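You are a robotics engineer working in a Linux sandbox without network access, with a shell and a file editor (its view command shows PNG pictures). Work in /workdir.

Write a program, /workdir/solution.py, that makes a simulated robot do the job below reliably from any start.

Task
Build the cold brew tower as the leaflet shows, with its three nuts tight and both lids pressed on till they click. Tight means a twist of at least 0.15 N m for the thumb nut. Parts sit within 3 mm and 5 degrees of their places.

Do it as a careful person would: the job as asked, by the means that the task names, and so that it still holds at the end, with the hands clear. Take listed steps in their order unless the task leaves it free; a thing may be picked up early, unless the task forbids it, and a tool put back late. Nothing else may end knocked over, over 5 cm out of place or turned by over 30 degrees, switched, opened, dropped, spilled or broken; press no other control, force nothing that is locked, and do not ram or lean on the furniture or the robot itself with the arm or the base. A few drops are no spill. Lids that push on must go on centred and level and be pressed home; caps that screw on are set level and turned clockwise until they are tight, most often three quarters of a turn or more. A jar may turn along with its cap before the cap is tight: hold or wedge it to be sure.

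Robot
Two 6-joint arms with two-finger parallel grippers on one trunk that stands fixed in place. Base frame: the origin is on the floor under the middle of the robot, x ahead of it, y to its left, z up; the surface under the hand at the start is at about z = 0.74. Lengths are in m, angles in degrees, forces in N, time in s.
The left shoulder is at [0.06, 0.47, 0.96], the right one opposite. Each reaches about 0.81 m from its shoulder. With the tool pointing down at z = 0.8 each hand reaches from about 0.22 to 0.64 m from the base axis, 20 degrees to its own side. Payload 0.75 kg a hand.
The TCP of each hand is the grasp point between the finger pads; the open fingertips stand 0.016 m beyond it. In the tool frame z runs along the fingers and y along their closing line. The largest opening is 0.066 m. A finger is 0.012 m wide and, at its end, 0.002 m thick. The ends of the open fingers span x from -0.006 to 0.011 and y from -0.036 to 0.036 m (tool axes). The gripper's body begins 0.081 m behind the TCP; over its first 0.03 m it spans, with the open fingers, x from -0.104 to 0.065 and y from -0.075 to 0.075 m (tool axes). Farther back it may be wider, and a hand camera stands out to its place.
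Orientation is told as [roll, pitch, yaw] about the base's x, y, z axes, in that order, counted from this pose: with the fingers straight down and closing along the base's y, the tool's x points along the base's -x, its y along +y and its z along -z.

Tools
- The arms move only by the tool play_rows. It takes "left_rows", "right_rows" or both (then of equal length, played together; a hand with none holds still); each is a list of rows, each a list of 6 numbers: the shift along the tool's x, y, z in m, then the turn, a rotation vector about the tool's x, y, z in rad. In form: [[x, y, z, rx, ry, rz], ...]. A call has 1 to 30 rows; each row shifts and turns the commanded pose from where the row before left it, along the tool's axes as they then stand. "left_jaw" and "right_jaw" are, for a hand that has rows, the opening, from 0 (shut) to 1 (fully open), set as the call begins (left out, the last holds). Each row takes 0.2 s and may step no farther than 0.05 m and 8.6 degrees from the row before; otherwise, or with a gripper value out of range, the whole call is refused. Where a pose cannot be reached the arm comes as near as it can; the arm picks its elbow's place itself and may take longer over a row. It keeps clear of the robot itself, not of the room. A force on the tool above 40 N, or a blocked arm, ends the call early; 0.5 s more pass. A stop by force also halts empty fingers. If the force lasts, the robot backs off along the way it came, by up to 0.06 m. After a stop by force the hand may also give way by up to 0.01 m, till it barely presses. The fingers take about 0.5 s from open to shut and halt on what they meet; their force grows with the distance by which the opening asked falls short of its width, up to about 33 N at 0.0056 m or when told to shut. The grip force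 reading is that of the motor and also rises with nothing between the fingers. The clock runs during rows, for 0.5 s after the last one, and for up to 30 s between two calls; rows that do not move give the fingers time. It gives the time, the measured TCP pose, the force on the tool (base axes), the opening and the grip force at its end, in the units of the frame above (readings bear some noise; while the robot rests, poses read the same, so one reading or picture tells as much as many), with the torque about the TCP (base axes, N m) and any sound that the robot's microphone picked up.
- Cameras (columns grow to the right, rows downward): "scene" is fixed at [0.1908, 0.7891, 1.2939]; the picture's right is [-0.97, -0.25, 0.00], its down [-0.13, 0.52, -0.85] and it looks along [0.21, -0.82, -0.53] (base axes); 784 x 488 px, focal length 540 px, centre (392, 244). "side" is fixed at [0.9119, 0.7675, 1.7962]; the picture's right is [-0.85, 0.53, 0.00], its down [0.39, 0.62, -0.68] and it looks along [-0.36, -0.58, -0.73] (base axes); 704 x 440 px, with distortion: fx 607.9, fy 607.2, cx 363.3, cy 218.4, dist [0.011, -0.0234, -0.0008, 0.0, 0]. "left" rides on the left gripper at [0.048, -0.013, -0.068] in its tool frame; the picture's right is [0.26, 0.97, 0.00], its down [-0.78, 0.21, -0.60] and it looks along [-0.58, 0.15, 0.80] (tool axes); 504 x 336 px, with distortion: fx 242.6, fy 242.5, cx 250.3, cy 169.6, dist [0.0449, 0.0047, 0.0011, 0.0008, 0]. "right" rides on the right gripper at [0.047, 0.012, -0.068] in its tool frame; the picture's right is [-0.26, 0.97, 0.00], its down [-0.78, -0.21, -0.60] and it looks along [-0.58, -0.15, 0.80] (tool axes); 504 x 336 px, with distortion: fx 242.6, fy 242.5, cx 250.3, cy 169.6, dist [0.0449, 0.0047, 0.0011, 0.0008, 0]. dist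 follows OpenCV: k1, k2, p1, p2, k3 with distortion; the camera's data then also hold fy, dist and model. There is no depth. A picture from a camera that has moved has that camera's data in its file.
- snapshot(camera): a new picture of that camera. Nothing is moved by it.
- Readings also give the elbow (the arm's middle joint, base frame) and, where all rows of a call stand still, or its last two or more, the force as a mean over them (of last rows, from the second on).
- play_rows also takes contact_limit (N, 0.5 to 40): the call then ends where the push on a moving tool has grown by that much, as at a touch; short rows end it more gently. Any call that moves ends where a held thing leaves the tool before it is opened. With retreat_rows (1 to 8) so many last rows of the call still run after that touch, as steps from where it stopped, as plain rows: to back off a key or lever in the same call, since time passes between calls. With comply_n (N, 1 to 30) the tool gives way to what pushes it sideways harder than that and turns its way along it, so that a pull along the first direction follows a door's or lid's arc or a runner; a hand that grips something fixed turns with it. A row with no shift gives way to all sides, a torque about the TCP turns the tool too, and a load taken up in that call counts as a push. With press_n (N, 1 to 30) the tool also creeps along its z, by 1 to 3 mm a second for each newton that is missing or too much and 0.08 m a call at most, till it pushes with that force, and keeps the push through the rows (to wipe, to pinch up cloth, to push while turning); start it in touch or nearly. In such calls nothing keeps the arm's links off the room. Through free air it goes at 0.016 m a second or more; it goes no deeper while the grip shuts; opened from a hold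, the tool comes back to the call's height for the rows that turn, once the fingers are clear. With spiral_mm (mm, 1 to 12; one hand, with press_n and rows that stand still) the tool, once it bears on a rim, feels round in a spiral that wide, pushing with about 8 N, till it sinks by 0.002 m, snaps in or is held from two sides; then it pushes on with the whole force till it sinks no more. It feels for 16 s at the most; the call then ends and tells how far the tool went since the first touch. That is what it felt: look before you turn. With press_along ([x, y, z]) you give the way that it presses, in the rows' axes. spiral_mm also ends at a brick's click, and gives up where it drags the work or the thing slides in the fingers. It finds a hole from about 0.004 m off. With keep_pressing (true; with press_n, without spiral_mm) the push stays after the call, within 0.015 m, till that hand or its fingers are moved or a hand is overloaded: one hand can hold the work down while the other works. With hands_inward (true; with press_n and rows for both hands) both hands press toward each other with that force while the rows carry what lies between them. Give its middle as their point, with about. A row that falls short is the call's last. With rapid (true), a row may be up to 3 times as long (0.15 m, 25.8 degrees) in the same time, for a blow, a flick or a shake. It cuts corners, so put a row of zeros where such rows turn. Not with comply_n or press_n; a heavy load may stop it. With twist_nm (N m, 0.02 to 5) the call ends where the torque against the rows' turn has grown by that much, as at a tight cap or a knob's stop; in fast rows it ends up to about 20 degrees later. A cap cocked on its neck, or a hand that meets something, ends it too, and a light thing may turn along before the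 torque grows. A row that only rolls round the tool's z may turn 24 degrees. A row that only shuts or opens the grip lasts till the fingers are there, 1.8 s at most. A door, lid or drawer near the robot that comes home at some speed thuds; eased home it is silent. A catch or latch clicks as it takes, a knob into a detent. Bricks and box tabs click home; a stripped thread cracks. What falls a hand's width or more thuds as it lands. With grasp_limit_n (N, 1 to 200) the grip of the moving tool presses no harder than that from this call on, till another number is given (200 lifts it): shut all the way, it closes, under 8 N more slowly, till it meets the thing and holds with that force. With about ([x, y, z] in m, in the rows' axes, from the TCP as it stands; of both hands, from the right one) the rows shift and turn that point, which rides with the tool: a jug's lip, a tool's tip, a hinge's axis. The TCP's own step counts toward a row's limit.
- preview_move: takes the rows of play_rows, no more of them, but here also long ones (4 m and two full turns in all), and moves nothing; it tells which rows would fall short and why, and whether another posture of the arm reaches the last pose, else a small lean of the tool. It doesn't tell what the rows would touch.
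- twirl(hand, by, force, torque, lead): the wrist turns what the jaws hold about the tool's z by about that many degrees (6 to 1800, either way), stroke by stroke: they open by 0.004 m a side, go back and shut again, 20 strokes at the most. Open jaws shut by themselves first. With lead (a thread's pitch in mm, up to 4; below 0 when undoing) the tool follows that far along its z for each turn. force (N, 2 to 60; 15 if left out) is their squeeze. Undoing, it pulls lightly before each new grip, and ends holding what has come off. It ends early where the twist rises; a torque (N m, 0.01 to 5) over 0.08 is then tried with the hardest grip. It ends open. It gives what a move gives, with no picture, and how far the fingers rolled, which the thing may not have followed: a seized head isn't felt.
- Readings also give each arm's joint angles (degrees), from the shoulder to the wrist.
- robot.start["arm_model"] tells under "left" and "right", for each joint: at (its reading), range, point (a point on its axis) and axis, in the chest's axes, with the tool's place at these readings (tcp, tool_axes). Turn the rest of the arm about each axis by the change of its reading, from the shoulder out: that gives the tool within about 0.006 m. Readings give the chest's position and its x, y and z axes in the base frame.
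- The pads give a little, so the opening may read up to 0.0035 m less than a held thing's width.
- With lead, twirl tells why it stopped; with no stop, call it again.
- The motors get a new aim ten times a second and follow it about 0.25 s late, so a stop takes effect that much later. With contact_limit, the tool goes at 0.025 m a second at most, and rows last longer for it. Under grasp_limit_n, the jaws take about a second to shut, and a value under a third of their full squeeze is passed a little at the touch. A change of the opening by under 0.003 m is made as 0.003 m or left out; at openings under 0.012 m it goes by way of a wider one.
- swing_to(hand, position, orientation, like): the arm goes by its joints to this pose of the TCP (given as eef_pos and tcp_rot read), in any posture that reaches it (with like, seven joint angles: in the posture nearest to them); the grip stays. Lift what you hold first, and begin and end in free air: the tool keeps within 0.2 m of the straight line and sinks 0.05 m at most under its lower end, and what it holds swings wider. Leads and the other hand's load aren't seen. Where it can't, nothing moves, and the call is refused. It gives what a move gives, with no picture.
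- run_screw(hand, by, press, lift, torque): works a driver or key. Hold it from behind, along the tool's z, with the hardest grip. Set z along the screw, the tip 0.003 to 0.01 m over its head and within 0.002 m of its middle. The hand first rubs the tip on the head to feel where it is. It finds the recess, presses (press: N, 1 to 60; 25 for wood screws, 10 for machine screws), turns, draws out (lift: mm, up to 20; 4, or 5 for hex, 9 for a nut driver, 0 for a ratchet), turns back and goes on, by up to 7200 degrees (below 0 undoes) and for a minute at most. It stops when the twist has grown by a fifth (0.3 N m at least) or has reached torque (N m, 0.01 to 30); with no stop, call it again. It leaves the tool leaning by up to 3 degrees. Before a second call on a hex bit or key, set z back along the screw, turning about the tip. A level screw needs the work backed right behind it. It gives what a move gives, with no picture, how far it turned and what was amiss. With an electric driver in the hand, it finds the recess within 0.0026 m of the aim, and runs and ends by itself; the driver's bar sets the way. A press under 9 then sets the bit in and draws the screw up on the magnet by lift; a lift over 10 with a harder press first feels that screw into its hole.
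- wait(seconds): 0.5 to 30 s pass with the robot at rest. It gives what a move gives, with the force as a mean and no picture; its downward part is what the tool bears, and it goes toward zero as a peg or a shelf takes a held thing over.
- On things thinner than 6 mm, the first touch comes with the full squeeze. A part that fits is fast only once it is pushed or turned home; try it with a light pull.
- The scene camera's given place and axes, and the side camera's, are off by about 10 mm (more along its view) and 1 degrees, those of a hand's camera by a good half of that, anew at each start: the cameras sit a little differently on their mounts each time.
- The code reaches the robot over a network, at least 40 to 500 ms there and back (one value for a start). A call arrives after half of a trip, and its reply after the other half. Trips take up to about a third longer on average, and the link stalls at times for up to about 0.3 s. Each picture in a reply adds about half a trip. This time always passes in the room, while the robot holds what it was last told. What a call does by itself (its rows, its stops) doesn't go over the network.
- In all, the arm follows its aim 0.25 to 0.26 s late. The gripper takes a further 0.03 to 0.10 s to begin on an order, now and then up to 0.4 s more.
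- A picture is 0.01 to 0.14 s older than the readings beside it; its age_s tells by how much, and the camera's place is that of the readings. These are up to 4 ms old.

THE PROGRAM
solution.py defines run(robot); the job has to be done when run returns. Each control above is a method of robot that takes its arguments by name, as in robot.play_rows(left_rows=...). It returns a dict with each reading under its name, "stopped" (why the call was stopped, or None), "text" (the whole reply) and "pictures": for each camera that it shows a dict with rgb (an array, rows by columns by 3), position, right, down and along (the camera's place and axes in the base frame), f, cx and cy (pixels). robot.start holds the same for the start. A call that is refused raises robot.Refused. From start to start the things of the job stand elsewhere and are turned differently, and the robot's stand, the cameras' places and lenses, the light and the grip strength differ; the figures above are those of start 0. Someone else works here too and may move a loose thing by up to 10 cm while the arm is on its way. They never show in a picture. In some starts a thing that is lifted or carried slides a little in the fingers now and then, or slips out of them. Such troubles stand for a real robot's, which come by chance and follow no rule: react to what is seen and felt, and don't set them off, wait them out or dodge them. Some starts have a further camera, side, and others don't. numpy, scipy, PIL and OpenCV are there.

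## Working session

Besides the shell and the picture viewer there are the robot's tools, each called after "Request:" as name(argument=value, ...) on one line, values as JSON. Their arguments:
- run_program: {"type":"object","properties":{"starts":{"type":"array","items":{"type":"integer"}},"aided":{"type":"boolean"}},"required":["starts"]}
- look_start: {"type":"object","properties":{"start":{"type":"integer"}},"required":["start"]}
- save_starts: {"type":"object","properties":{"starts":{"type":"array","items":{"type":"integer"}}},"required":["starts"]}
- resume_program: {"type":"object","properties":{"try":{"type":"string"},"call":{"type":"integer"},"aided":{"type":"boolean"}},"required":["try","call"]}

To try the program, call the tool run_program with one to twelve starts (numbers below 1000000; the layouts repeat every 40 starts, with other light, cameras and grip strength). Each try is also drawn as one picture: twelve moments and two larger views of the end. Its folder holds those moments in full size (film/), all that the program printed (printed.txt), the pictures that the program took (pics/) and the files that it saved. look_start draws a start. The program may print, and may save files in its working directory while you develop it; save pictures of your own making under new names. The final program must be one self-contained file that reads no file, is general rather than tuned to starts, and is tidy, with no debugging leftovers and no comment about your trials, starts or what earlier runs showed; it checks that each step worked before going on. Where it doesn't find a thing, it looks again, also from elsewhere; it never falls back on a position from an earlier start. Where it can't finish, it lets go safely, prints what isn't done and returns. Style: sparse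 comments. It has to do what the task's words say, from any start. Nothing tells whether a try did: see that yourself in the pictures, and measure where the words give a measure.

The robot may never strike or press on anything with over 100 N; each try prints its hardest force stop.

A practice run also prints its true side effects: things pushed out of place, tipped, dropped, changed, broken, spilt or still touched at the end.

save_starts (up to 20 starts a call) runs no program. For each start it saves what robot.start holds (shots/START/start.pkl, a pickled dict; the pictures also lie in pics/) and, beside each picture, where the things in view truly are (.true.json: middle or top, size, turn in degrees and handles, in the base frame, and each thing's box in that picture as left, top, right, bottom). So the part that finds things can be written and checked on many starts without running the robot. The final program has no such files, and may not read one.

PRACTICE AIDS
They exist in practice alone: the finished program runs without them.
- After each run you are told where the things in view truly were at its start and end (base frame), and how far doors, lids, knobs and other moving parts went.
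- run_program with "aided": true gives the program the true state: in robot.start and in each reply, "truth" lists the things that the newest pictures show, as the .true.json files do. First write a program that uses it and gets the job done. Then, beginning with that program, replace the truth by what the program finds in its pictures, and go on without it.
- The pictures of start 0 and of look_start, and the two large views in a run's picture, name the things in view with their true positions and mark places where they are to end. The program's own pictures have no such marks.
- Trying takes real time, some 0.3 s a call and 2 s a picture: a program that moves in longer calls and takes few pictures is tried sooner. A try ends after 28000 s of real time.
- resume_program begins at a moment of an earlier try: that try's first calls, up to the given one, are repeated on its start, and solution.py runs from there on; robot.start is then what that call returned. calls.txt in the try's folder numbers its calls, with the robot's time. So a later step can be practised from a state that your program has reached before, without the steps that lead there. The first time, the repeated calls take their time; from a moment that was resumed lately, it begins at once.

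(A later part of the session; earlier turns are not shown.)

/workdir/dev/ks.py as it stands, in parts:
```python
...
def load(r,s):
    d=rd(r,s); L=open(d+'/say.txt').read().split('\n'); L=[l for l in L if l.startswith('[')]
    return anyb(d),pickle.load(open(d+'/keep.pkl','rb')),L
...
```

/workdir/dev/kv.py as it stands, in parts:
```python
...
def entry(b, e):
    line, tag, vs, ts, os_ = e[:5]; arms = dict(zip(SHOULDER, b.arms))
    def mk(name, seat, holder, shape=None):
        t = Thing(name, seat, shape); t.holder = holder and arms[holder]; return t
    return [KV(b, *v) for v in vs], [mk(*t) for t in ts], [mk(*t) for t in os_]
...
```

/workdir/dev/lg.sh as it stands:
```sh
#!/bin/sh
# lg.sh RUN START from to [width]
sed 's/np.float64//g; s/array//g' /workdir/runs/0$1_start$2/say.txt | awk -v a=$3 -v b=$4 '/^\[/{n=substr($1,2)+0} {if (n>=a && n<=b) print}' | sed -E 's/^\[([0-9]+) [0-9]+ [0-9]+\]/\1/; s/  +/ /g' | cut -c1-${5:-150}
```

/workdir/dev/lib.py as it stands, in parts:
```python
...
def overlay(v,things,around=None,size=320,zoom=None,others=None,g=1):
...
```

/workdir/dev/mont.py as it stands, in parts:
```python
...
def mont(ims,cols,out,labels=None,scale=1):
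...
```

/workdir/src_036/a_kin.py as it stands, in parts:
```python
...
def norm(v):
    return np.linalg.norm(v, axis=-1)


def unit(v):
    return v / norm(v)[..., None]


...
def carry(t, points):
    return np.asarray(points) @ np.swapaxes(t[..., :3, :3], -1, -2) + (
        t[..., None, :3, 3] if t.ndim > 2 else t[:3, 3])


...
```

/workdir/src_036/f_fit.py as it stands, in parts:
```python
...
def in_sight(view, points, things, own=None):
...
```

```bash
cd /workdir; tail -qn1 runs/036_start*/say.txt; grep -h "CHECK .*lid" runs/03[156]_start*/say.txt | awk '{print $5,$6,$7}' | sort | uniq -c | awk '{printf "%s %s %s(%s); ", $2,$3,$4,$1}'; echo; grep -n "=====\|CHECK\|TROUBLE\|DROPPED\|FILTER" runs/036_start235/say.txt | cut -c1-170
```

```text
[1941 4592 9880] real 9880 cpu 446
[673 1563 1925] real 1925 cpu 281
[1707 3426 7760] real 7759 cpu 371
[1891 4032 8713] real 8713 cpu 477
[1923 3930 8459] real 8459 cpu 460
[1951 3773 8159] real 8159 cpu 488
[2158 3972 8401] real 8400 cpu 421
[2056 4249 8643] real 8643 cpu 494
[1697 3822 8047] real 8047 cpu 349
[1014 2518 2961] real 2961 cpu 652
[1786 3679 8265] real 8265 cpu 386
[2048 3926 8336] real 8336 cpu 469
brown lid 0.11(1); brown lid 0.12(1); brown lid 0.13(1); brown lid 0.14(1); brown lid 0.15(3); brown lid 0.16(2); brown lid 0.17(2); brown lid 0.21(1); brown lid 0.53(2); brown lid 0.54(1); brown lid 0.56(1); brown lid 0.58(1); brown lid 0.61(2); brown lid 0.63(1); brown lid 0.69(1); brown lid 0.72(1); brown lid 0.84(1); brown lid 0.95(1); brown lid 0.96(2); brown lid 0.99(1); brown lid 1.0(1); brown lid 1.04(4); brown lid 1.05(1); brown lid 1.06(1); brown lid 1.07(1); brown lid 1.08(2); brown lid 1.09(2); brown lid 1.1(2); brown lid 1.12(3); brown lid 1.13(1); brown lid 1.14(5); brown lid 1.15(2); brown lid 1.18(3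); brown lid 1.23(1); pale lid 0.15(1); pale lid 0.17(1); pale lid 0.18(2); pale lid 0.2(1); pale lid 0.26(1); pale lid 0.99(1); pale lid 1.0(1); pale lid 1.01(1); pale lid 1.02(1); pale lid 1.04(2); pale lid 1.05(2); pale lid 1.06(2); pale lid 1.07(3); pale lid 1.09(2); pale lid 1.1(2); pale lid 1.11(3); pale lid 1.14(1); pale lid 1.15(2); pale lid 1.16(2); pale lid 1.17(2); pale lid 1.19(1); 
2:[94 143 282] CHECKPOINT 0
3:[94 143 282] ===== coaster
28:[189 372 523] CHECK coaster 0.89 [ 1.35  0.41 -0.65] [-0.92 -0.21]
29:[189 372 523] CHECKPOINT 1
30:[189 372 523] ===== beaker
51:[252 484 678] CHECK beaker 0.89 [0.6  0.78 0.36] [0.42 0.48]
52:[252 484 678] CHECKPOINT 2
53:[252 484 678] ===== brown lid
78:[323 630 868] CHECK brown lid 1.04 [ 1.2  -0.92 -0.01] [-0.19 -0.66]
94:[370 738 975] CHECKPOINT 3
95:[370 738 975] ===== sleeve
120:[428 850 1106] CHECK sleeve 1.21 [0.55 0.59 1.31] [-0.03 -0.19]
121:[428 850 1106] CHECKPOINT 4
122:[428 850 1106] ===== sleeve
146:[482 943 1215] CHECK sleeve 0.72 [ 1.48  1.32 -3.53] [-0.95 -0.45]
147:[482 943 1215] CHECKPOINT 5
148:[482 943 1215] ===== sleeve
173:[539 1042 1331] CHECK sleeve 1.26 [ 0.45 -1.16  0.96] [0.03 0.15]
174:[539 1042 1331] CHECKPOINT 6
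175:[539 1042 1331] ===== shelf
199:[594 1145 1481] CHECK shelf 1.04 [-0.44 -1.47 -0.76] [-0.06  0.4 ]
200:[594 1145 1481] CHECKPOINT 7
201:[594 1145 1481] ===== cup
223:[650 1242 1596] CHECK cup 1.18 [-0.35 -0.71  0.19] [-0.22  0.06]
224:[650 1242 1596] CHECKPOINT 8
225:[650 1242 1596] ===== filter
246:[713 1356 1739] CHECK filter 1.16 [-0.2   1.73 -0.69] [-0.27  0.2 ]
247:[713 1356 1739] CHECKPOINT 9
248:[713 1356 1739] ===== sleeve
269:[770 1454 1894] CHECK sleeve 1.31 [-0.9  -0.69 -0.39] [ 0.33 -0.31]
270:[770 1454 1894] CHECKPOINT 10
271:[770 1454 1894] ===== sleeve
292:[824 1546 2010] CHECK sleeve 1.19 [ 0.73 -1.42  0.33] [-0.09  0.2 ]
293:[824 1546 2010] CHECKPOINT 11
294:[824 1546 2010] ===== sleeve
315:[878 1635 2116] CHECK sleeve 1.2 [ 0.21 -1.5   0.42] [0.13 0.16]
316:[878 1635 2116] CHECKPOINT 12
317:[878 1635 2116] ===== shelf
337:[925 1717 2214] CHECK shelf 0.88 [ 0.25 -1.4   0.26] [-0.63  0.31]
338:[925 1717 2214] CHECKPOINT 13
339:[925 1717 2214] ===== nut
346:[947 1756 2246] TROUBLE Trouble("the nut wasn't caught")
370:[1013 1883 2417] CHECK nut 1.04 [ 0.49 -1.91 -0.56] [-1.01 -0.02]
422:[1192 2228 3933] CHECK nut 1.08 [ 0.33 -0.35 -0.29] [-0.5   0.58]
423:[1192 2228 3933] CHECKPOINT 14
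424:[1192 2228 3933] ===== nut
444:[1256 2345 4139] CHECK nut 0.91 [ 0.32 -2.15 -0.58] [ 0.82 -0.03]
490:[1404 2680 5660] CHECK nut 0.94 [ 0.43 -0.49 -0.08] [-0.66 -0.35]
491:[1404 2680 5660] CHECKPOINT 15
492:[1404 2680 5660] ===== nut
517:[1487 2829 5897] CHECK nut 0.88 [ 0.39 -0.92 -0.43] [-0.31 -0.84]
553:[1600 3112 7222] CHECK nut 0.98 [ 0.07 -1.18 -0.28] [0.14 0.91]
554:[1600 3112 7222] CHECKPOINT 16
555:[1600 3112 7222] ===== tank
574:[1652 3201 7325] CHECK tank 0.98 [-0.   -0.34  0.23] [0.22 0.21]
575:[1652 3201 7325] CHECKPOINT 17
576:[1652 3201 7325] ===== pale lid
627:[1788 3443 7953] CHECK pale lid 1.09 [0.3  0.48 0.81] [-0.77 -0.64]
635:[1800 3463 7987] CHECKPOINT 18
636:[1800 3463 7987] ===== needle
644:[1820 3494 8008] TROUBLE Trouble("the needle wasn't caught")
655:[1850 3556 8051] TROUBLE Trouble("the needle wasn't caught")
665:[1884 3619 8097] TROUBLE Trouble("the needle wasn't caught")
676:[1914 3674 8140] TROUBLE Trouble("the needle wasn't caught")
686:[1948 3736 8188] TROUBLE Trouble("the needle wasn't caught")
697:[1977 3790 8232] TROUBLE Trouble("the needle wasn't caught")
708:[2008 3851 8278] TROUBLE Trouble("the needle wasn't caught")
721:[2048 3926 8336] TROUBLE Trouble("the needle wasn't caught")
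750:    say('TROUBLE', repr(error) if isinstance(error, Trouble) else _tb.format_exc())  #D
753:    if REC and a and str(a[0]) == 'TROUBLE' and sum(' TROUBLE ' in l for l in LINES) > MAX_TROUBLE or REC and _time.time() - T0 > MAX_REAL and str(a[0]) != 'real' and
```

```bash
cd /workdir; cat dev/ks.py dev/lib.py; ls runs/036_start233 runs/036_start235; cat src/f_fit.py
```

```text
# ks.py RUN:START:CALL[:tag[:views]] ... [opts]  : shows the KEEP entries made at those calls
from kv import *
import functools
@functools.cache
def load(r,s):
    d=rd(r,s); L=open(d+'/say.txt').read().split('\n'); L=[l for l in L if l.startswith('[')]
    return anyb(d),pickle.load(open(d+'/keep.pkl','rb')),L
def at(r,s,call,tag=None):
    b,K,L=load(r,s); return [(b,e) for e in K if L[e[0]-1].startswith(f'[{call} ') and (not tag or e[1]==tag)]
if __name__=='__main__':
    opts=dict(x.split('=') for x in sys.argv[1:] if '=' in x); ims=[];labs=[]
    for x in sys.argv[1:]:
        if '=' in x: continue
        r,s,call,*rest=x.split(':'); tag=rest[0] if rest else None
        for b,e in at(r,s,call,tag)[:1 if tag else None]:
            V,T,O=entry(b,e)
            for k,v in enumerate(V):
                if len(rest)>1 and str(k) not in rest[1]: continue
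                if 'full' in opts:
                    im=np.ascontiguousarray(gam(np.ascontiguousarray(v.rgb[...,::-1]),.7))
                    if 'bare' not in opts:
                        for t,col in zip(T,itertools.cycle([(0,255,0),(255,0,255)])):
                            for p in v.project(carry(t.seen_in(v),outline(t,v,T+O)[0])): cv2.circle(im,(int(p[0]*8),int(p[1]*8)),5,col,-1,cv2.LINE_AA,3)
                    ims.append(np.ascontiguousarray(im[::-1,::-1]))
                else: ims.append(overlay(v,[] if 'bare' in opts else T,T[0],size=int(opts.get('size',300)),zoom=float(opts['zoom']) if 'zoom' in opts else None,others=T+O))
                labs.append(f'{s}:{call}.{k} {e[1]} {v.arm.hand[0]}')
    mont(ims,int(opts.get('cols',min(len(ims),3 if 'full' in opts else 4))),'/workdir/pics/m.png',labs)
import glob,sys,types,pickle,json,time
_m=sys.modules.setdefault('sol',types.ModuleType('sol'))
for _f in sorted(glob.glob('/workdir/src/*.py'))+['/workdir/dev/harness.py']: exec(compile(open(_f).read(),_f,'exec'),_m.__dict__)
globals().update({k:v for k,v in _m.__dict__.items() if not k.startswith('__')})
sol=_m;_m._register()
sys.path.insert(0,'/workdir/dev')
from mont import mont,gam
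def rundir(n): return glob.glob(f'/workdir/runs/{int(n):03d}_*')[0]
def ld(n,name): return pickle.load(open(f'{rundir(n)}/{name}.pkl','rb'))
def upright(v,g=.7): return gam(np.ascontiguousarray(v.rgb[::-1,::-1,::-1]),g)
def ld(n,name,s=None): return pickle.load(open(glob.glob(f'/workdir/runs/{int(n):03d}_start{"*" if s is None else s}')[0]+f'/{name}.pkl','rb'))
def overlay(v,things,around=None,size=320,zoom=None,others=None,g=1):
    c=around if around is not None else things[0];T=c.seen_in(v);px=v.project(carry(T,c.shape.skin));px=np.clip(px,0,[503,335]);lo,hi=px.min(0),px.max(0)
    S=max(hi-lo)*1.15+10 if zoom is None else zoom;k=size/S;o=(lo+hi)/2-S/2
    im=cv2.warpAffine(np.clip(v.tones,0,255).astype(np.uint8)[...,::-1],np.array([[k,0,-o[0]*k],[0,k,-o[1]*k]]),(size,size),flags=cv2.INTER_CUBIC)
    for t,col in zip(things,itertools.cycle([(0,255,0),(255,0,255),(0,255,255)])):
        P,_=outline(t,v,others or things)
        for p in (v.project(carry(t.seen_in(v),P))-o)*k: cv2.circle(im,(int(p[0]*8),int(p[1]*8)),6,col,-1,cv2.LINE_AA,3)
    return np.ascontiguousarray(im[::-1,::-1])
runs/036_start233:
calls.pkl
calls.txt
cp_0.pkl
cp_1.pkl
cp_2.pkl
film
film.png
keep.pkl
pics
printed.txt
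say.txt
solution.py
stock1008.pkl
stock434.pkl
stock452.pkl
stock486.pkl
stock523.pkl
stock541.pkl
stock575.pkl
stock611.pkl
stock629.pkl
stock663.pkl
stock701.pkl
stock720.pkl
stock754.pkl
stock793.pkl
stock816.pkl
stock839.pkl
stock868.pkl
stock886.pkl
stock920.pkl
stock944.pkl
stock967.pkl
stock990.pkl

runs/036_start235:
calls.pkl
calls.txt
cp_0.pkl
cp_1.pkl
cp_10.pkl
cp_11.pkl
cp_12.pkl
cp_13.pkl
cp_14.pkl
cp_15.pkl
cp_16.pkl
cp_17.pkl
cp_18.pkl
cp_2.pkl
cp_3.pkl
cp_4.pkl
cp_5.pkl
cp_6.pkl
cp_7.pkl
cp_8.pkl
cp_9.pkl
film
film.png
keep.pkl
pics
printed.txt
say.txt
solution.py
stock1425.pkl


# ---------------------------------------------------------------- fitting shapes to pictures

def behind_rings(eye, points, rings, slack):
    """Which points the rings, grown by slack, hide from an eye; all in the rings' frame."""
    ray = (points - eye)[:, None]
    start = eye[:2] - rings[:, :2]
    inner, outer, low, high = (rings[:, 2:] + np.array([-1, 1, -1, 1]) * slack).T
    rise = np.where(np.abs(ray[..., 2]) < 1e-9, 1e-9, ray[..., 2])
    first, last = np.clip(np.sort([(low - eye[2]) / rise, (high - eye[2]) / rise], 0), 0, 1)
    flat = ray[..., :2]
    nearest = np.clip(-(flat * start).sum(-1) / ((flat * flat).sum(-1) + 1e-12), first, last)
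    at_first, at_last, at_nearest = (norm(start + t[..., None] * flat) for t in (first, last, nearest))
    return ((last > first) & (at_nearest < outer) & ((np.maximum(at_first, at_last) > inner) | (rings[:, 2] == 0))).any(1)


def behind_hands(view, points):
    hidden = np.zeros(len(points), bool)
    for arm in (view.arm, view.arm.partner):
        back = inverse(view.tools[arm.hand] @ frame(None, arm.fingers))
        eye, ends = carry(back, view.eye), carry(back, points)
        for planes in hand_planes(arm.hand, round(view.widths[arm.hand] / MM))[:2 if arm is view.arm else None]:
            outside = planes[:, :3] @ eye + planes[:, 3] - 0.7 * MM
            closing = (ends - eye) @ planes[:, :3].T
            t = -outside / np.where(np.abs(closing) < 1e-12, 1e-12, closing)
            hidden |= np.where(closing < 0, t, 0).max(1) < np.minimum(np.where(closing >= 0, t, 1).min(1), 1)
    return hidden


def in_sight(view, points, things, own=None):
    pixels = view.project(points)
    seen = ((pixels > 4) & (pixels < np.array(view.rgb.shape[1::-1]) - 5)).all(1) & ~behind_hands(view, points)
    for thing in things:
        if not thing.shape.glass and seen.any():
            back = inverse(thing.seen_in(view))
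            seen[seen] = ~behind_rings(carry(back, view.eye), carry(back, points[seen]), thing.shape.opaque,
                                       -0.25 * MM if thing is own else 0.3 * MM)
    return seen


def outline(thing, view, things):
    """Points of a thing's edges that a view shows, and the edges' directions, in the thing's frame."""
    pose, points, along = thing.seen_in(view), [np.zeros((0, 3))], [np.zeros((0, 3))]
    eye = carry(inverse(pose), view.eye)
    for x, y, radius, z in thing.shape.rims:
        step = 4 * norm(eye - [x, y, z]) / view.focal[0]
        angles = np.linspace(0, 2 * np.pi, int(np.clip(2 * np.pi * radius / step, 12, 120)), endpoint=False)
        out = np.column_stack([np.cos(angles), np.sin(angles), 0 * angles])
        points.append([x, y, z] + radius * out)
        along.append(np.cross(UP, out))
    for x, y, radius, low, high in thing.shape.walls:
        away = eye[:2] - [x, y]
        if norm(away) > 1.2 * radius:
            step = 4 * norm(eye - [x, y, (low + high) / 2]) ** 2 / norm(away) / view.focal[0]
            levels = spaced(low + MM, high - MM, min(step, max((high - low) / 8, MM)))[:, None] * UP
            for side in (-1, 1):
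                points.append([x, y, 0] + radius * heading(bearing(away) + side * np.arccos(radius / norm(away))) + levels)
                along.append(0 * levels + UP)
    points, along = np.vstack(points), np.vstack(along)
    seen = in_sight(view, carry(pose, points), {thing, *things} - thing.covers, thing)
    return points[seen], along[seen]


def edge_points(thing, view, things):
    """For each edge point: its pixel, the edge's direction, a step across it, and the steps per twist of the thing."""
    points, along = outline(thing, view, things)
    pose = thing.seen_in(view)
    nudges = [along] + [0 * points + axis for axis in np.eye(3)]
    pixels = view.project(carry(pose, points))
    tangent, *shifts = (view.project(carry(pose, points + 1e-5 * nudge)) - pixels for nudge in nudges)
    tangent = unit(tangent)
    normal = tangent[:, ::-1] * [1, -1]
    grain = np.maximum(0.14 / norm(carry(pose, points) - view.eye), 1)[:, None]
    slope = np.column_stack([(shift * normal).sum(1) for shift in shifts]) / 1e-5 / grain
    return pixels, tangent, grain * normal, np.hstack([slope, np.cross(points, slope)])


def edge_profiles(thing, view, things, reach):
    """For each edge point: the contrast across the edge, every half step, and the steps per twist of the thing."""
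    pixels, tangent, across, slopes = edge_points(thing, view, things)
    if not len(pixels):
        return np.zeros((0, 4 * reach + 1)), slopes
    line = pixels[:, None] + across[:, None] * np.arange(-reach - 6, reach + 6.1, 0.5)[:, None]
    colours = sum(view.sample(view.tones, line + k * tangent[:, None], cv2.INTER_CUBIC) for k in (-1.3, 0, 1.3)) / 3
    change = (ndimage.gaussian_filter1d(colours, 1.1, axis=1, order=1) ** 2).sum(2)
    contrast = 2 * np.sqrt(ndimage.gaussian_filter1d(change, 2.2 if thing.shape.glass else 0.6, axis=1))
    contrast = contrast / (contrast + 12)
    contrast = contrast - 0.7 * ndimage.gaussian_filter1d(contrast, 7, axis=1)
    if thing.name in YELLOW:
        logs = np.log(np.maximum(colours, 0) + 5) / GAMMA - np.log(view.arm.white)
        yellow = ndimage.maximum_filter1d(ndimage.gaussian_filter1d(logs[..., 1] - logs[..., 2], 1.1, axis=1), 11, axis=1)
        contrast = contrast * np.clip((yellow / YELLOW[thing.name] - 0.35) / 0.3, 0.1, 1)
    return contrast[:, 12:-12], slopes


def read_off(profiles, shifts):
    index = np.clip(np.rint(2 * shifts).astype(int) + profiles.shape[1] // 2, 0, profiles.shape[1] - 1)
    return profiles[np.arange(len(profiles)), index]


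def best_step(profiles, slopes, used):
    """Searches steps of about unit size, ever more narrowly, for the one that puts most edges on contrast."""
    rng, size = np.random.default_rng(0), len(used)
    guesses = np.vstack([np.zeros(size), rng.normal(size=(1500, size))])
    stride = np.linalg.cholesky(np.linalg.inv(slopes.T @ slopes / len(slopes) + np.eye(size)))
    for blur in (1.6, 1.0, 0.6, 0.4):
        soft = ndimage.gaussian_filter1d(profiles, 2 * blur, axis=1)
        soft[:, [0, -1]] = soft.mean()
        scores = read_off(soft, guesses @ slopes.T).mean(1) - 0.0015 * norm(guesses + used) ** 2
        best = guesses[np.argsort(-scores)[:30]]
        guesses = np.vstack([best, (best + rng.normal(size=(25, 30, size)) @ stride.T * blur * 0.6).reshape(-1, size)])
    return best[0]


def nearest_peaks(profiles):
    """Offset in pixels and height of the contrast's peak that best explains each edge point."""
    offsets = (np.arange(profiles.shape[1]) - profiles.shape[1] // 2) / 2
    before, here, after = profiles[:, :-2], profiles[:, 1:-1], profiles[:, 2:]
    heights = np.where((here > before) & (here >= after), np.maximum(here, 0), 0)
    pick = np.arange(len(here)), (heights * np.exp(-0.5 * (offsets[1:-1] / 1.3) ** 2)).argmax(1)
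    bend = np.minimum(before[pick] + after[pick] - 2 * here[pick], -1e-6)
    return offsets[1:-1][pick[1]] + np.clip((before[pick] - after[pick]) / (4 * bend), -0.3, 0.3), heights[pick]


def remember(members):
    """A function that brings things and views back to where they are now."""
    states = [(member, dict(vars(member))) for member in members]
    return lambda: [vars(member).update(state) for member, state in states]


class Play:
    """How far things or views may be off together: twists in the axes of an anchor.

    spread holds their standard deviations, or is a matrix whose columns are such twists."""

    def __init__(self, anchor, spread, members=None):
        self.anchor, self.members = anchor, [anchor] if members is None else members
        self.spread, self.used = np.diag(spread) if np.ndim(spread) == 1 else spread, np.zeros(6)

    def effect(self, part, view):
        """The twist of a part, as a view has it, for each unit of a step."""
        t = inverse(part.seen_in(view)) @ self.anchor.seen_in(view)
        sign = (part in self.members) - (view in self.members and part.holder is not view.arm)
        return sign * np.block([[t[:3, :3], skew(t[:3, 3]) @ t[:3, :3]], [np.zeros((3, 3)), t[:3, :3]]]) @ self.spread

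    def move(self, step):
        seat, twist, self.used = self.anchor.seat, self.spread @ step, self.used + step
        for member in self.members:
            if isinstance(member, View):
                member.move(twisted(self.anchor.seen_in(member), twist) @ inverse(self.anchor.seen_in(member)))
            else:
                member.seat = twisted(seat, twist) @ inverse(seat) @ member.seat


def edges(plays, parts, views, things, reach):
    """Profiles of the parts' edge points, their slopes for the plays' steps, and the part and view of each."""
    profiles, slopes, owners = [], [], []
    for (i, part), (k, view) in itertools.product(enumerate(parts), enumerate(views)):
        profile, slope = edge_profiles(part, view, things, reach)
        profiles.append(profile)
        slopes.append(np.hstack([slope @ play.effect(part, view) for play in plays]))
        owners.append(np.tile([i, k], (len(slope), 1)))
    return np.vstack(profiles), np.vstack(slopes), tuple(np.vstack(owners).T)


def advance(plays, step):
    for play, own in zip(plays, step.reshape(-1, 6)):
        play.move(own)


def seek(plays, parts, views, things, scales=(1.0, 0.35)):
    """Uses the plays to bring the parts' edges roughly onto the pictures' contrasts."""
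    for scale in scales if views else ():
        slopes = edges(plays, parts, views, things, 1)[1]
        if len(slopes) >= 10:
            reach = int(np.clip(3 * scale * np.percentile(norm(slopes), 90), 3, 45))
            profiles, slopes, _ = edges(plays, parts, views, things, reach)
            advance(plays, scale * best_step(profiles, scale * slopes, scale * np.concatenate([play.used for play in plays])))


def refine(plays, parts, views, things, worth=1.0):
    """Brings edges onto the contrasts next to them; gives, by part and view, how many were found and how many sought."""
    found, sought = np.zeros((2, len(parts), len(views)))
    for slack in (0.9, 0.6, 0.5):
        profiles, slopes, owners = edges(plays, parts, views, things, 3) if views else ([], [], [])
        if len(slopes) < 10:
            return found, sought
        offsets, heights = nearest_peaks(profiles)
        trust = np.broadcast_to(worth, len(parts))[owners[0]] * np.minimum(heights / 0.2, 1) ** 2
        used, step = np.concatenate([play.used for play in plays]), np.zeros(6 * len(plays))
        for _ in range(5):
            weights = trust / (1 + ((offsets - slopes @ step) / slack) ** 2) ** 2
            step = np.linalg.solve(slopes.T * weights @ slopes + np.eye(len(step)), slopes.T @ (weights * offsets) - used)
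        advance(plays, step)
    np.add.at(found, owners, (heights > 0.09) & (np.abs(offsets - slopes @ step) < 0.9))
    np.add.at(sought, owners, 1)
    return found, sought


def fit(thing, views, things, spread):
    """Moves a thing, about as far as spread allows, onto its edges; gives the share of them found, and how many."""
    plays = [Play(thing, spread)]
    seek(plays, [thing], views, things)
    found, sought = refine(plays, [thing], views, things)
    return found.sum() / max(sought.sum(), 1), found.sum()
```

```bash
cd /workdir/dev; export OMP_NUM_THREADS=1; cat > m14.py <<'E'
from ks import *
b,K,L=load('36','235')
ims=[];labs=[]
for e in K:
    call=int(L[e[0]-1][1:].split()[0])
    if call<690 or e[1] not in('check','gauge','tower'): continue
    V,T,O=entry(b,e)
    f=[t for t in T+O if t.name=='filter'][0]
    if f.holder: continue
    best=None
    for v in V:
        p=carry(f.seat,[[0,0,.056],[0,0,.03],[0,0,0.004]])
        ok=in_sight(v,p+0.008*unit(v.eye-f.place),[t for t in T+O if t is not f and t.name!='tower']).sum()
        if ok>=2 and (best is None or norm(v.eye-f.place)<norm(best.eye-f.place)): best=v
    if best is not None and (not labs or call-int(labs[-1].split()[0])>25):
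        ims.append(overlay(best,[f],f,size=200,others=T+O)); labs.append(f'{call} {e[1]}')
print(len(ims))
mont(ims,8,'/workdir/pics/m.png',labs)
E
python3 m14.py
```

```text
14
```

View /workdir/pics/m.png

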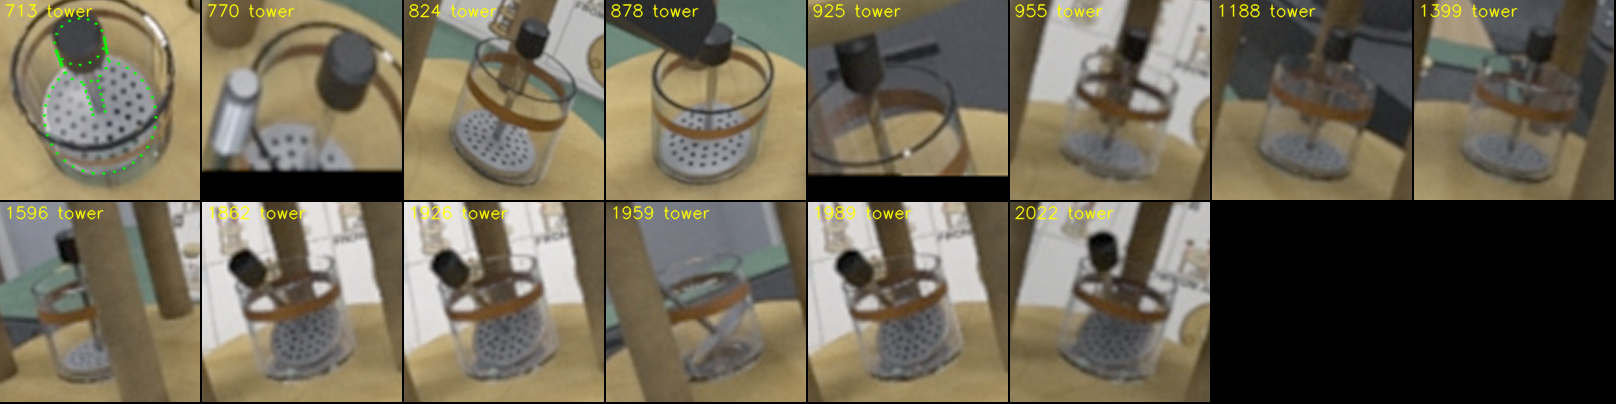

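```bash
cd /workdir; dev/lg.sh 36 235 1600 1865 200 | grep -v viewpoints | cut -c1-190
```

```text
1600 tower 0.66 [0.64 0.67] [244. 483.] [ 1.06 0.83 -0.15] [ 0.21 0.07 -0.12] 0.38 arms [ 0.93 -1.25 1.26]
1600 CHECK nut 0.98 [ 0.07 -1.18 -0.28] [0.14 0.91]
1600 CHECKPOINT 16
1600 ===== tank
1605 inspect tank 1.18 [-0.37 0.7 -0.52] [ 512.01 -477.43 742.15]
1605 plan tank right 1.34 (0.0, 20, 0.054, ([ -7., 42., 79., 13., 76., -144.]))
1610 last look 0.57 1.09 [ 0.01 -0.46 -0.31]
1615 reach [ 0.47 -0.3 -0.54] [0.7 0.3 1.4]
1616 grip 56.7 [ 0.25 -0.41 -0.74]
1618 in hand 1 [1.18] 1.22 [638.] pad [-1.75 1.94 0.65] foot [-2.17 1.08 0.63] [-0.91 0.38 0.33] 56.7 arms [0. 0. 0.]
1618 bring 1.34 [[57.0, 20.0, 65.0, 1.0, 75.0, -5.0], [57.0, 20.0, 75.0, 1.0, 66.0, -5.0]]
1621 in hand 1 [1.2] 1.22 [636.] pad [-0.07 -0.07 -0.02] foot [-0.02 -0.09 -0.03] [ 0.02 0.05 -0.02] 56.7 arms [0. 0. 0.]
1629 in hand 1 [1.16] 1.12 [641. 323. 474.] pad [0.18 0.06 0.01] foot [0.28 0.12 0.01] [ 0.08 0.03 -0.14] 56.7 arms [-0.05 -2.73 -1.21]
1629 gauge 857/1430 212/355 574/1007 [0.42 0.77 0.5 ] tower [-2.55 -0.58 -1.88] [-0.1 -0.01 -0.14] local [-0.06 0.24 0.29] foot [-0.18 -0.02 -0.05]
1629 off [ 1.79 -1.91 27.96] 0.2 1.34
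1637 probed [ 0.62 -0.15 17.89] [ -0.32 0.21 -11.41] [0.6 1.1 2. ]
1643 in hand 1 [1.18] 1.14 [626. 464. 298.] pad [-0.07 0.06 0.02] foot [-0.02 0.09 0.02] [ 0.04 0.01 -0.07] 56.7 arms [-0.69 -1.85 -1.2 ]
1643 gauge 841/1399 203/358 570/922 [0.47 0.63 0.7 ] tower [ 0.61 -0.58 -0.72] [-0.06 0.04 0.07] local [0.03 0.05 0.12] foot [-0.24 0.16 -0.21]
1643 in? [ 1.32 -13.22 0.11]
1644 lower -2 [-0.51 0.98 1.96] [0.2 0.7 5.2]
1652 tower 0.67 [0.71 0.61] [464. 372.] [1.2 1.1 0.77] [ 0.08 -0.01 0.14] 0.44 arms [ 0.13 -0.13 0.88]
1652 CHECK tank 0.98 [-0. -0.34 0.23] [0.22 0.21]
1652 CHECKPOINT 17
1652 ===== pale lid
1658 inspect pale lid 1.18 [ 0.19 0.26 -0.17] [ 364.39 -498.08 742.93]
1658 plan pale lid right 0.5 (0.0, 25, 0.015, ([ -21., 24., 126., 34., 45., -139.]))
1663 last look 0.98 1.07 [-0.57 0.39 -0.15]
1665 reach [ 1.01 -0.87 0.81] [-2.6 2. 2.8]
1666 reach [0.09 0.29 0.3 ] [1. 0.1 1. ]
1667 grip 57.5 [-0.78 0.89 -0.1 ]
1669 in hand 1 [1.14] 1.17 [191.] pad [-0.15 1.53 0.25] foot [-0.22 1.71 0.27] [-0.23 -0.7 0.1 ] 57.5 arms [0. 0. 0.]
1669 bring 0.36 [[48.0, 30.0, 50.0, 23.0, 92.0, -70.0], [48.0, 30.0, 55.0, 23.0, 88.0, -71.0]]
1673 in hand 1 [1.1] 1.12 [191.] pad [ 0.03 0.13 -0.14] foot [ 0.06 0.17 -0.14] [ 0.07 -0.16 -0.03] 57.5 arms [0. 0. 0.]
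1682 in hand 3 [0.91 0.85 0.84] 0.84 [191. 157. 126.] pad [-0.04 -0.03 0.01] foot [-0.14 -0.02 0.01] [-0.39 -0.03 0.12] 57.5 arms [-2.13 3.28 -1.51]
1682 gauge 393/472 574/1027 256/509 [0.29 0.66 0.47] tower [-2.63 0.27 -0.15] [ 0.03 0.02 -0.33] local [-0.15 1.21 0.13] foot [-0.07 -0.19 0.14]
1682 off [ 3.15 -3.39 20.27] 0.2 0.34
1686 probed [ 0.02 0.08 11.2 ] [ 0.31 0.25 -7.69] [5.7 5.9 1.6]
1693 in hand 7 [0.55 0.63 0.45 0.61 0.35 0.46 0.64] 0.56 [197. 81. 170.] pad [ 0.18 -0. 2.89] foot [-2.04 1.5 3.4 ] [-10.1 -7.38 5.07] 58.1 arms [-2.13 1.6 -2.23]
1693 gauge 305/448 312/988 256/537 [0.32 0.48 0.58] tower [ 0.09 -1.77 0.11] [ 0.05 0.05 -0.24] local [1.5 0.41 0.84] foot [ 0.03 0.01 -0. ]
1693 in? [ 0.54 5.02 12.46]
1701 in hand 7 [0.88 0.85 0.75 0.82 0.45 0.45 0.77] 0.74 [197. 171. 85.] pad [-0.05 -0.06 -0.08] foot [-0.05 -0.04 -0.08] [0.12 0.06 0.88] 58.1 arms [-2.35 0.16 -2.44]
1701 gauge 361/454 219/1042 296/507 [0.35 0.67 0.62] tower [-2.09 -1.54 -0.85] [ 0.03 -0.03 0.19] local [-0.98 0.47 -0.06] foot [-0.05 -0.01 0.02]
1701 off [ 0.16 1.85 21.77] 13.7 0.18
1701 bring 0.19 [[65.0, 31.0, 49.0, -19.0, 93.0, 32.0], [65.0, 30.0, 55.0, -19.0, 89.0, 33.0]]
1703 in hand 1 [0.94] 0.99 [179.] pad [-0.15 0.43 0.79] foot [0.28 1.45 1.06] [ 2.58 -5.41 -0.61] 57.2 arms [0. 0. 0.]
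1703 making room
1715 in hand 7 [0.89 0.84 0.78 0.8 0.49 0.46 0.8 ] 0.79 [178. 112. 96.] pad [ 0.07 -0.63 -0.1 ] foot [ 0.25 -0.69 -0.1 ] [0.91 0.4 0.38] 57.0 arms [-0.8 -0.87 -1.92]
1715 gauge 303/389 180/864 288/496 [0.5 0.51 0.66] tower [ 2.59 0.42 -0.3 ] [0.01 0.01 0.57] local [-0.77 -0.27 0.07] foot [-0.04 -0.14 0.11]
1715 off [-3.85 -2.56 18.85] 2.1 0.2
1723 probed [-1.96 1.57 15.12] [-1.44 1.11 7.03] [ 3.3 7.6 12.4]
1723 in? [1.86 7.02 1.32]
1732 in hand 3 [0.9 0.88 0.85] 0.76 [182. 96. 102.] pad [-0.05 -0.02 0.23] foot [ 0.04 -0.63 0.16] [ 0.27 3.26 -0.56] 57.0 arms [-0.49 -0.18 -2. ]
1732 gauge 305/378 211/963 283/534 [0.32 0.68 0.46] tower [ 2.3 0.73 -0.25] [ 0.01 -0.01 -0.13] local [ 0.1 -0.32 0.19] foot [-0.02 -0.04 0.03]
1732 off [-3.56 -1.58 15.38] 4.7 0.2
1740 probed [-1.4 1.82 14.41] [-2.05 0.99 6.65] [1.3 3.6 8.7]
1740 in? [2.34 6.64 1.07]
1748 in hand 7 [0.83 0.82 0.8 0.54 0.69 0.35 0.8 ] 0.75 [189. 141. 95.] pad [-0.26 0.33 1.02] foot [ 0.12 -0.71 0.88] [ 1.87 6.18 -0.89] 56.7 arms [-0.72 0.23 -1.41]
1748 gauge 324/428 221/991 251/499 [0.4 0.42 0.63] tower [0.46 1.13 0.45] [-0.01 -0.04 -0.33] local [-0.36 -0.02 0.09] foot [ 0.04 0.09 -0.08]
1748 off [-2.16 -1.26 14.43] 8.1 0.23
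1749 bring 0.24 [[66.0, 31.0, 49.0, -21.0, 93.0, 54.0], [66.0, 30.0, 55.0, -21.0, 88.0, 56.0]]
1751 in hand 1 [0.95] 0.97 [189.] pad [ 0.01 -0.02 0.02] foot [0.07 0. 0.02] [ 0.29 -0.14 -0.12] 56.7 arms [0. 0. 0.]
1761 in hand 7 [0.88 0.85 0.79 0.55 0.48 0.55 0.79] 0.8 [190. 90. 98.] pad [ 0.01 -0.09 0.09] foot [ 0.05 -0.13 0.08] [ 0.22 0.23 -0.09] 56.7 arms [ 0.36 -1.16 -1.68]
1761 gauge 300/377 215/902 235/464 [0.24 0.53 0.62] tower [-0.04 -2.07 -0.18] [0.04 0.02 0.18] local [-0.72 -0.51 -0.34] foot [ 0.01 0.14 -0.07]
1761 off [-0.32 1.27 18.56] 1.5 0.25
1769 probed [-0.81 1.44 12.84] [-1.25 1.28 -7.33] [0.4 0.8 3.2]
1777 in hand 1 [0.9] 0.88 [186. 96. 98.] pad [-0.03 -0.23 -0.02] foot [-0.02 0.04 0.03] [ 0.06 -1.6 -0.33] 56.7 arms [-0.26 -1.17 -1.7 ]
1777 gauge 290/379 445/751 254/482 [0.46 0.57 0.52] tower [-0.76 0.31 0.13] [-0. -0.07 0.12] local [-1.14 -0. 1.32] foot [-0.03 -0.41 0.22]
1777 in? [ 0.71 -8.27 0.92]
1778 lower -2 [0.45 1.09 1.54] [ 5.6 11.9 4.6]
1788 tower 0.73 [0.8 0.64] [246. 221.] [2.44 0.82 0.4 ] [-0.02 -0.03 0.26] 0.28 arms [-0.44 -0.21 1.59]
1788 CHECK pale lid 1.09 [0.3 0.48 0.81] [-0.77 -0.64]
1788 press right 1.26 9
1793 tower 0.83 [0.83] [247.] [-0.52 -0.42 -0.76] [-0. -0.05 -0.1 ] 0.24 arms [0. 0. 0.]
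1796 force 3 [-0.05 -0.25 0.56] [4.6 7.1 9.4] 
1797 force 6 [-0.73 -0.96 0.38] [-1.1 -1.1 6.1] 
1798 force 9 [-1.1 -1.1 -0.09] [-2.6 -3.9 7.5] 
1799 ODD play_rows {'heard': 'snap'}
1799 force 12 [-0.68 -0.35 -0.34] [-3. -2.7 11.4] snap
1800 CHECKPOINT 18
1800 ===== needle
1806 inspect needle 0.92 [ 0.06 -1.46 -0.63] [ 438.92 -475.16 741.52]
1806 plan needle right 0.49 (0.0, 19, 0.086, ([ -7., 26., 100., 13., 70., -145.]))
1810 last look 0.86 1.05 [-0.54 -0.02 -0.42]
1815 reach [19.48 2.06 4.74] [4.3 0.1 0.2]
1816 reach [19.19 2.05 4.22] [5. 1.4 0. ]
1817 reach [19.01 1.54 4.22] [3.7 0.4 0.8]
1819 grip 0.0 [18.67 1.43 4.16]
1820 TROUBLE Trouble("the needle wasn't caught")
1831 tower 0.71 [0.68 0.74] [ 956. 1024.] [ 0.48 -1.2 0.76] [-0.06 0.08 -0.21] 0.34 arms [0.07 0.46 0.58]
1831 tower 0.7 [0.67 0.74] [ 957. 1024.] [-0.05 0.04 0.48] [-0.05 0.05 0.03] 0.41 arms [0.04 0.49 0.98]
1831 tower 0.7 [0.67 0.74] [ 955. 1024.] [ 0. -0.02 0.25] [-0.02 0.03 -0.01] 0.45 arms [0.05 0.47 1.15]
1835 inspect needle 0.85 [-0.05 -0.43 -0.37] [ 438.33 -475.62 740.72]
1835 plan needle right 0.48 (0.0, 20, 0.086, ([ 7., 26., 101., -15., 68., 147.]))
1840 last look 0.89 0.98 [ 0.85 -0.9 -0.09]
1845 reach [18.64 2.6 7.87] [1.6 0.2 1.2]
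1846 reach [18.46 2.6 7.77] [1.5 0.6 1.1]
1847 reach [18.72 2.61 7.47] [1.9 1. 0.9]
1849 grip 0.0 [18.33 1.47 6.69]
1850 TROUBLE Trouble("the needle wasn't caught")
1862 tower 0.69 [0.72 0.67] [1022. 1074.] [-0.43 0.01 0.24] [ 0.01 -0.02 -0.12] 0.42 arms [-0.66 -0.12 1.75]
1862 tower 0.69 [0.72 0.67] [1022. 1074.] [-0.01 0.01 0.14] [ 0. -0.01 0.01] 0.41 arms [-0.66 -0.12 1.86]
1862 tower 0.69 [0.72 0.67] [1022. 1074.] [0. 0. 0.08] [ 0. -0.01 -0. ] 0.41 arms [-0.65 -0.12 1.91]
```

```bash
cd /workdir/dev; cat m12.py; echo ------; cat m13.py; echo -----; cat gb4.py; echo ----; cat fake3.py | head -80
```

```text
from lib import *
import sys
def hist(r,s,h):
    aimed=None; out=[]
    for c in ld(r,'calls',s):
        n,name,kw,o=c
        if name=='snapshot': continue
        q=np.radians(np.delete(o[h+'_joint angles'],2))*SENSE[h]
        if name=='swing_to' and kw['hand']==h: aimed=from_reading(kw['position'],kw['orientation'])
        elif h+'_rows' in kw and aimed is not None:
            for row in kw[h+'_rows']: aimed=twisted(aimed,np.array(row))
        else: continue
        if o.get('stopped') or any('out of reach' in k for k in o): aimed=None; out.append((n,name,None,None,q,o)); continue
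        qa=joints(h,aimed,q)
        if qa is None: continue
        exp=forward(h,qa+lag(h,q)[0])
        out.append((n,name,(forward(h,q)[:3,3]-exp[:3,3])*1000,np.degrees(q-qa-lag(h,q)[0]),q,o))
    return out
if __name__=='__main__':
    r,s,a,z=map(int,sys.argv[1:5]); h=sys.argv[5]
    for n,name,d,dq,q,o in hist(r,s,h):
        if a<=n<=z: print(n,name,None if d is None else d.round(1),None if d is None else dq.round(1),np.degrees(q).round(),o[h+'_wrist_force'],o.get('stopped') or '')
------
from m12 import *
import os
for r in map(int,sys.argv[1:]):
  for d in sorted(glob.glob(f'/workdir/runs/{r:03d}_start*')):
    s=int(d.split('start')[-1])
    if not os.path.exists(d+'/calls.pkl'): continue
    for h in ('left','right'):
        H=[x for x in hist(r,s,h) if x[2] is not None]
        ex=np.array([np.maximum(np.abs(dq)-np.degrees(lag(h,q)[1]),0) for n,_,_,dq,q,_ in H]); N=np.array([x[0] for x in H])
        m=ex.max(1); run=ndimage.minimum_filter1d(m,9)>0.8
        lab,k=ndimage.label(ndimage.binary_dilation(run,iterations=4))
        print(r,s,h,'n',len(H),'swings',sum(x[1]=='swing_to' for x in H),'median',np.median(m).round(2),[(int(N[lab==i][0]),int(N[lab==i][-1]),float(np.median(m[lab==i]).round(1))) for i in range(1,k+1)])
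-----
# gb4.py variant pattern
from lib import *
import io,multiprocessing as mp,os
variant=sys.argv[1]
if os.path.exists(f'var_{variant}.py'): exec(open(f'var_{variant}.py').read(),sol.__dict__)
def one(p):
    b,arm,step,own,others=pickle.load(open(p,'rb'))
    for t in b.things: t.shape=sol.SHAPES[t.name]
    sol.LINES.clear(); sol.KEEP.clear(); eyes=[v.tools[v.arm.hand] for v in others]; t=time.process_time()
    with contextlib.redirect_stdout(io.StringIO()): ok=b.relate(arm,step,own,others)
    t=time.process_time()-t; L=arm.load; c=L.place; whole=b.whole()
    offs=[carry(v.tools[v.arm.hand]@inverse(e),c)-c for v,e in zip(others,eyes)]; rays=[unit(c-v.eye) for v in others]
    g=[l for l in sol.LINES if ' gauge ' in l]; h=[l for l in sol.LINES if ' in hand ' in l]
    f,s=refine([Play(whole,np.ones(6)*1e-6)],[whole],[own,*others],b.known())
    return os.path.basename(p)[:-4],ok,np.array(offs)*1000,np.array(rays),(f/np.maximum(s,1))[0],(L.place-b.target(step)[:3,3])*1000,np.degrees(L.pose[:2,2]),t,h[-1],g[-1] if g else ''
if __name__=='__main__':
    P=sorted(p for pat in sys.argv[2:] for p in glob.glob(f'/tmp/gb/{pat}*.pkl'))
    with mp.Pool(2) as pool: R=pool.map(one,P,1)
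    pickle.dump(R,open(f'/tmp/gb_{variant}.pkl','wb'))
    sh=np.array([r[4][0] for r in R]); print(variant,len(R),'ok',sum(r[1] for r in R),'own share mean',sh.mean().round(3),'<0.5',(sh<0.5).sum(),'cpu',np.mean([r[7] for r in R]).round(1))
----
# dry run from a stored checkpoint: fake3.py RUN START FROM [TO]; vision is stubbed
from fake0 import *
class Fake3(Fake):
    turns=0;snap='';next=.006
    def play_rows(s,**kw):
        for h in SHOULDER:
            if h+'_jaw' in kw: s.w[h]=kw[h+'_jaw']*.066 or s.next
        o=super().play_rows(**kw)
        if 'twist_nm' in kw:
            s.turns+=1
            if s.turns>3: o['stopped']='stopped: the torque grew'
        return o
    def wait(s,seconds): s.t+=seconds;return s.reply()
    def reply(s):
        o=super().reply();o['heard']=s.snap
        for h in SHOULDER: o[h+'_wrist_torque']=[0,0,.07 if s.turns<4 else .3]
        return o
def fake(run,s,cp=0):
    f=Fake3(0);R=sol.REC=sol.Rec(f);b=sol.restore(R,f'/workdir/runs/0{run}_start{s}/cp_{cp}.pkl')
    for t in b.things: t.astray=False
    for a in b.arms: f.q[a.hand]=a.reading-lag(a.hand,a.reading)[0]
    f.snapshot=lambda camera:{'pictures':{camera:dict(f.start['pictures'][camera],position=[9,9,9])}}
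    sol.fit=lambda *a,**k:(.8,200);sol.likeness=lambda *a,**k:1.;sol.keep=lambda *a:0;sol.save=lambda *a:0
    sol.seek=lambda *a,**k:0
    sol.refine=lambda plays,parts,views,*a:(np.full((len(parts),len(views)),90.),np.full((len(parts),len(views)),100.))
    l0=sol.lag;sol.lag=lambda h,q:(l0(h,q)[0],0*l0(h,q)[1])
    t0=sol.Hands.take;h0=sol.Builder.hold_post;p0=sol.Builder.press
    def take(self,arm,thing,grip,*a): f.next=grip.width;return t0(self,arm,thing,grip,*a)
    def hold(self,arm,grip,*a): f.next=grip.width;h0(self,arm,grip,*a);f.next=.024 if grip.width>.01 else .006;f.turns=0
    def press(self,*a): f.snap='snap';p0(self,*a);f.snap=''
    sol.Hands.take=take;sol.Builder.hold_post=hold;sol.Builder.press=press
    def say(*a):
        if a[0] in SHOW: print(f'[{R.n} {f.t:.0f} {time.process_time():.0f}]',*a,flush=True)
    sol.say=say
    return b
SHOW=('making room','plan','slide','stand','press','TROUBLE','screw','relay','start thread','set down','viewpoints','bring')
if __name__=='__main__':
    run,s,n=map(int,sys.argv[1:4]);b=fake(run,s)
    if n:
        b.stand()
        for st in LEAFLET[:n]:
            t=[t for t in b.things if t.name==st.name and t not in b.built][0];t.seat=b.target(st);b.built.append(t)
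    for st in LEAFLET[n:int(sys.argv[4]) if len(sys.argv)>4 else None]: b.carry_out(st)
    b.finish();print('end',time.process_time())
```

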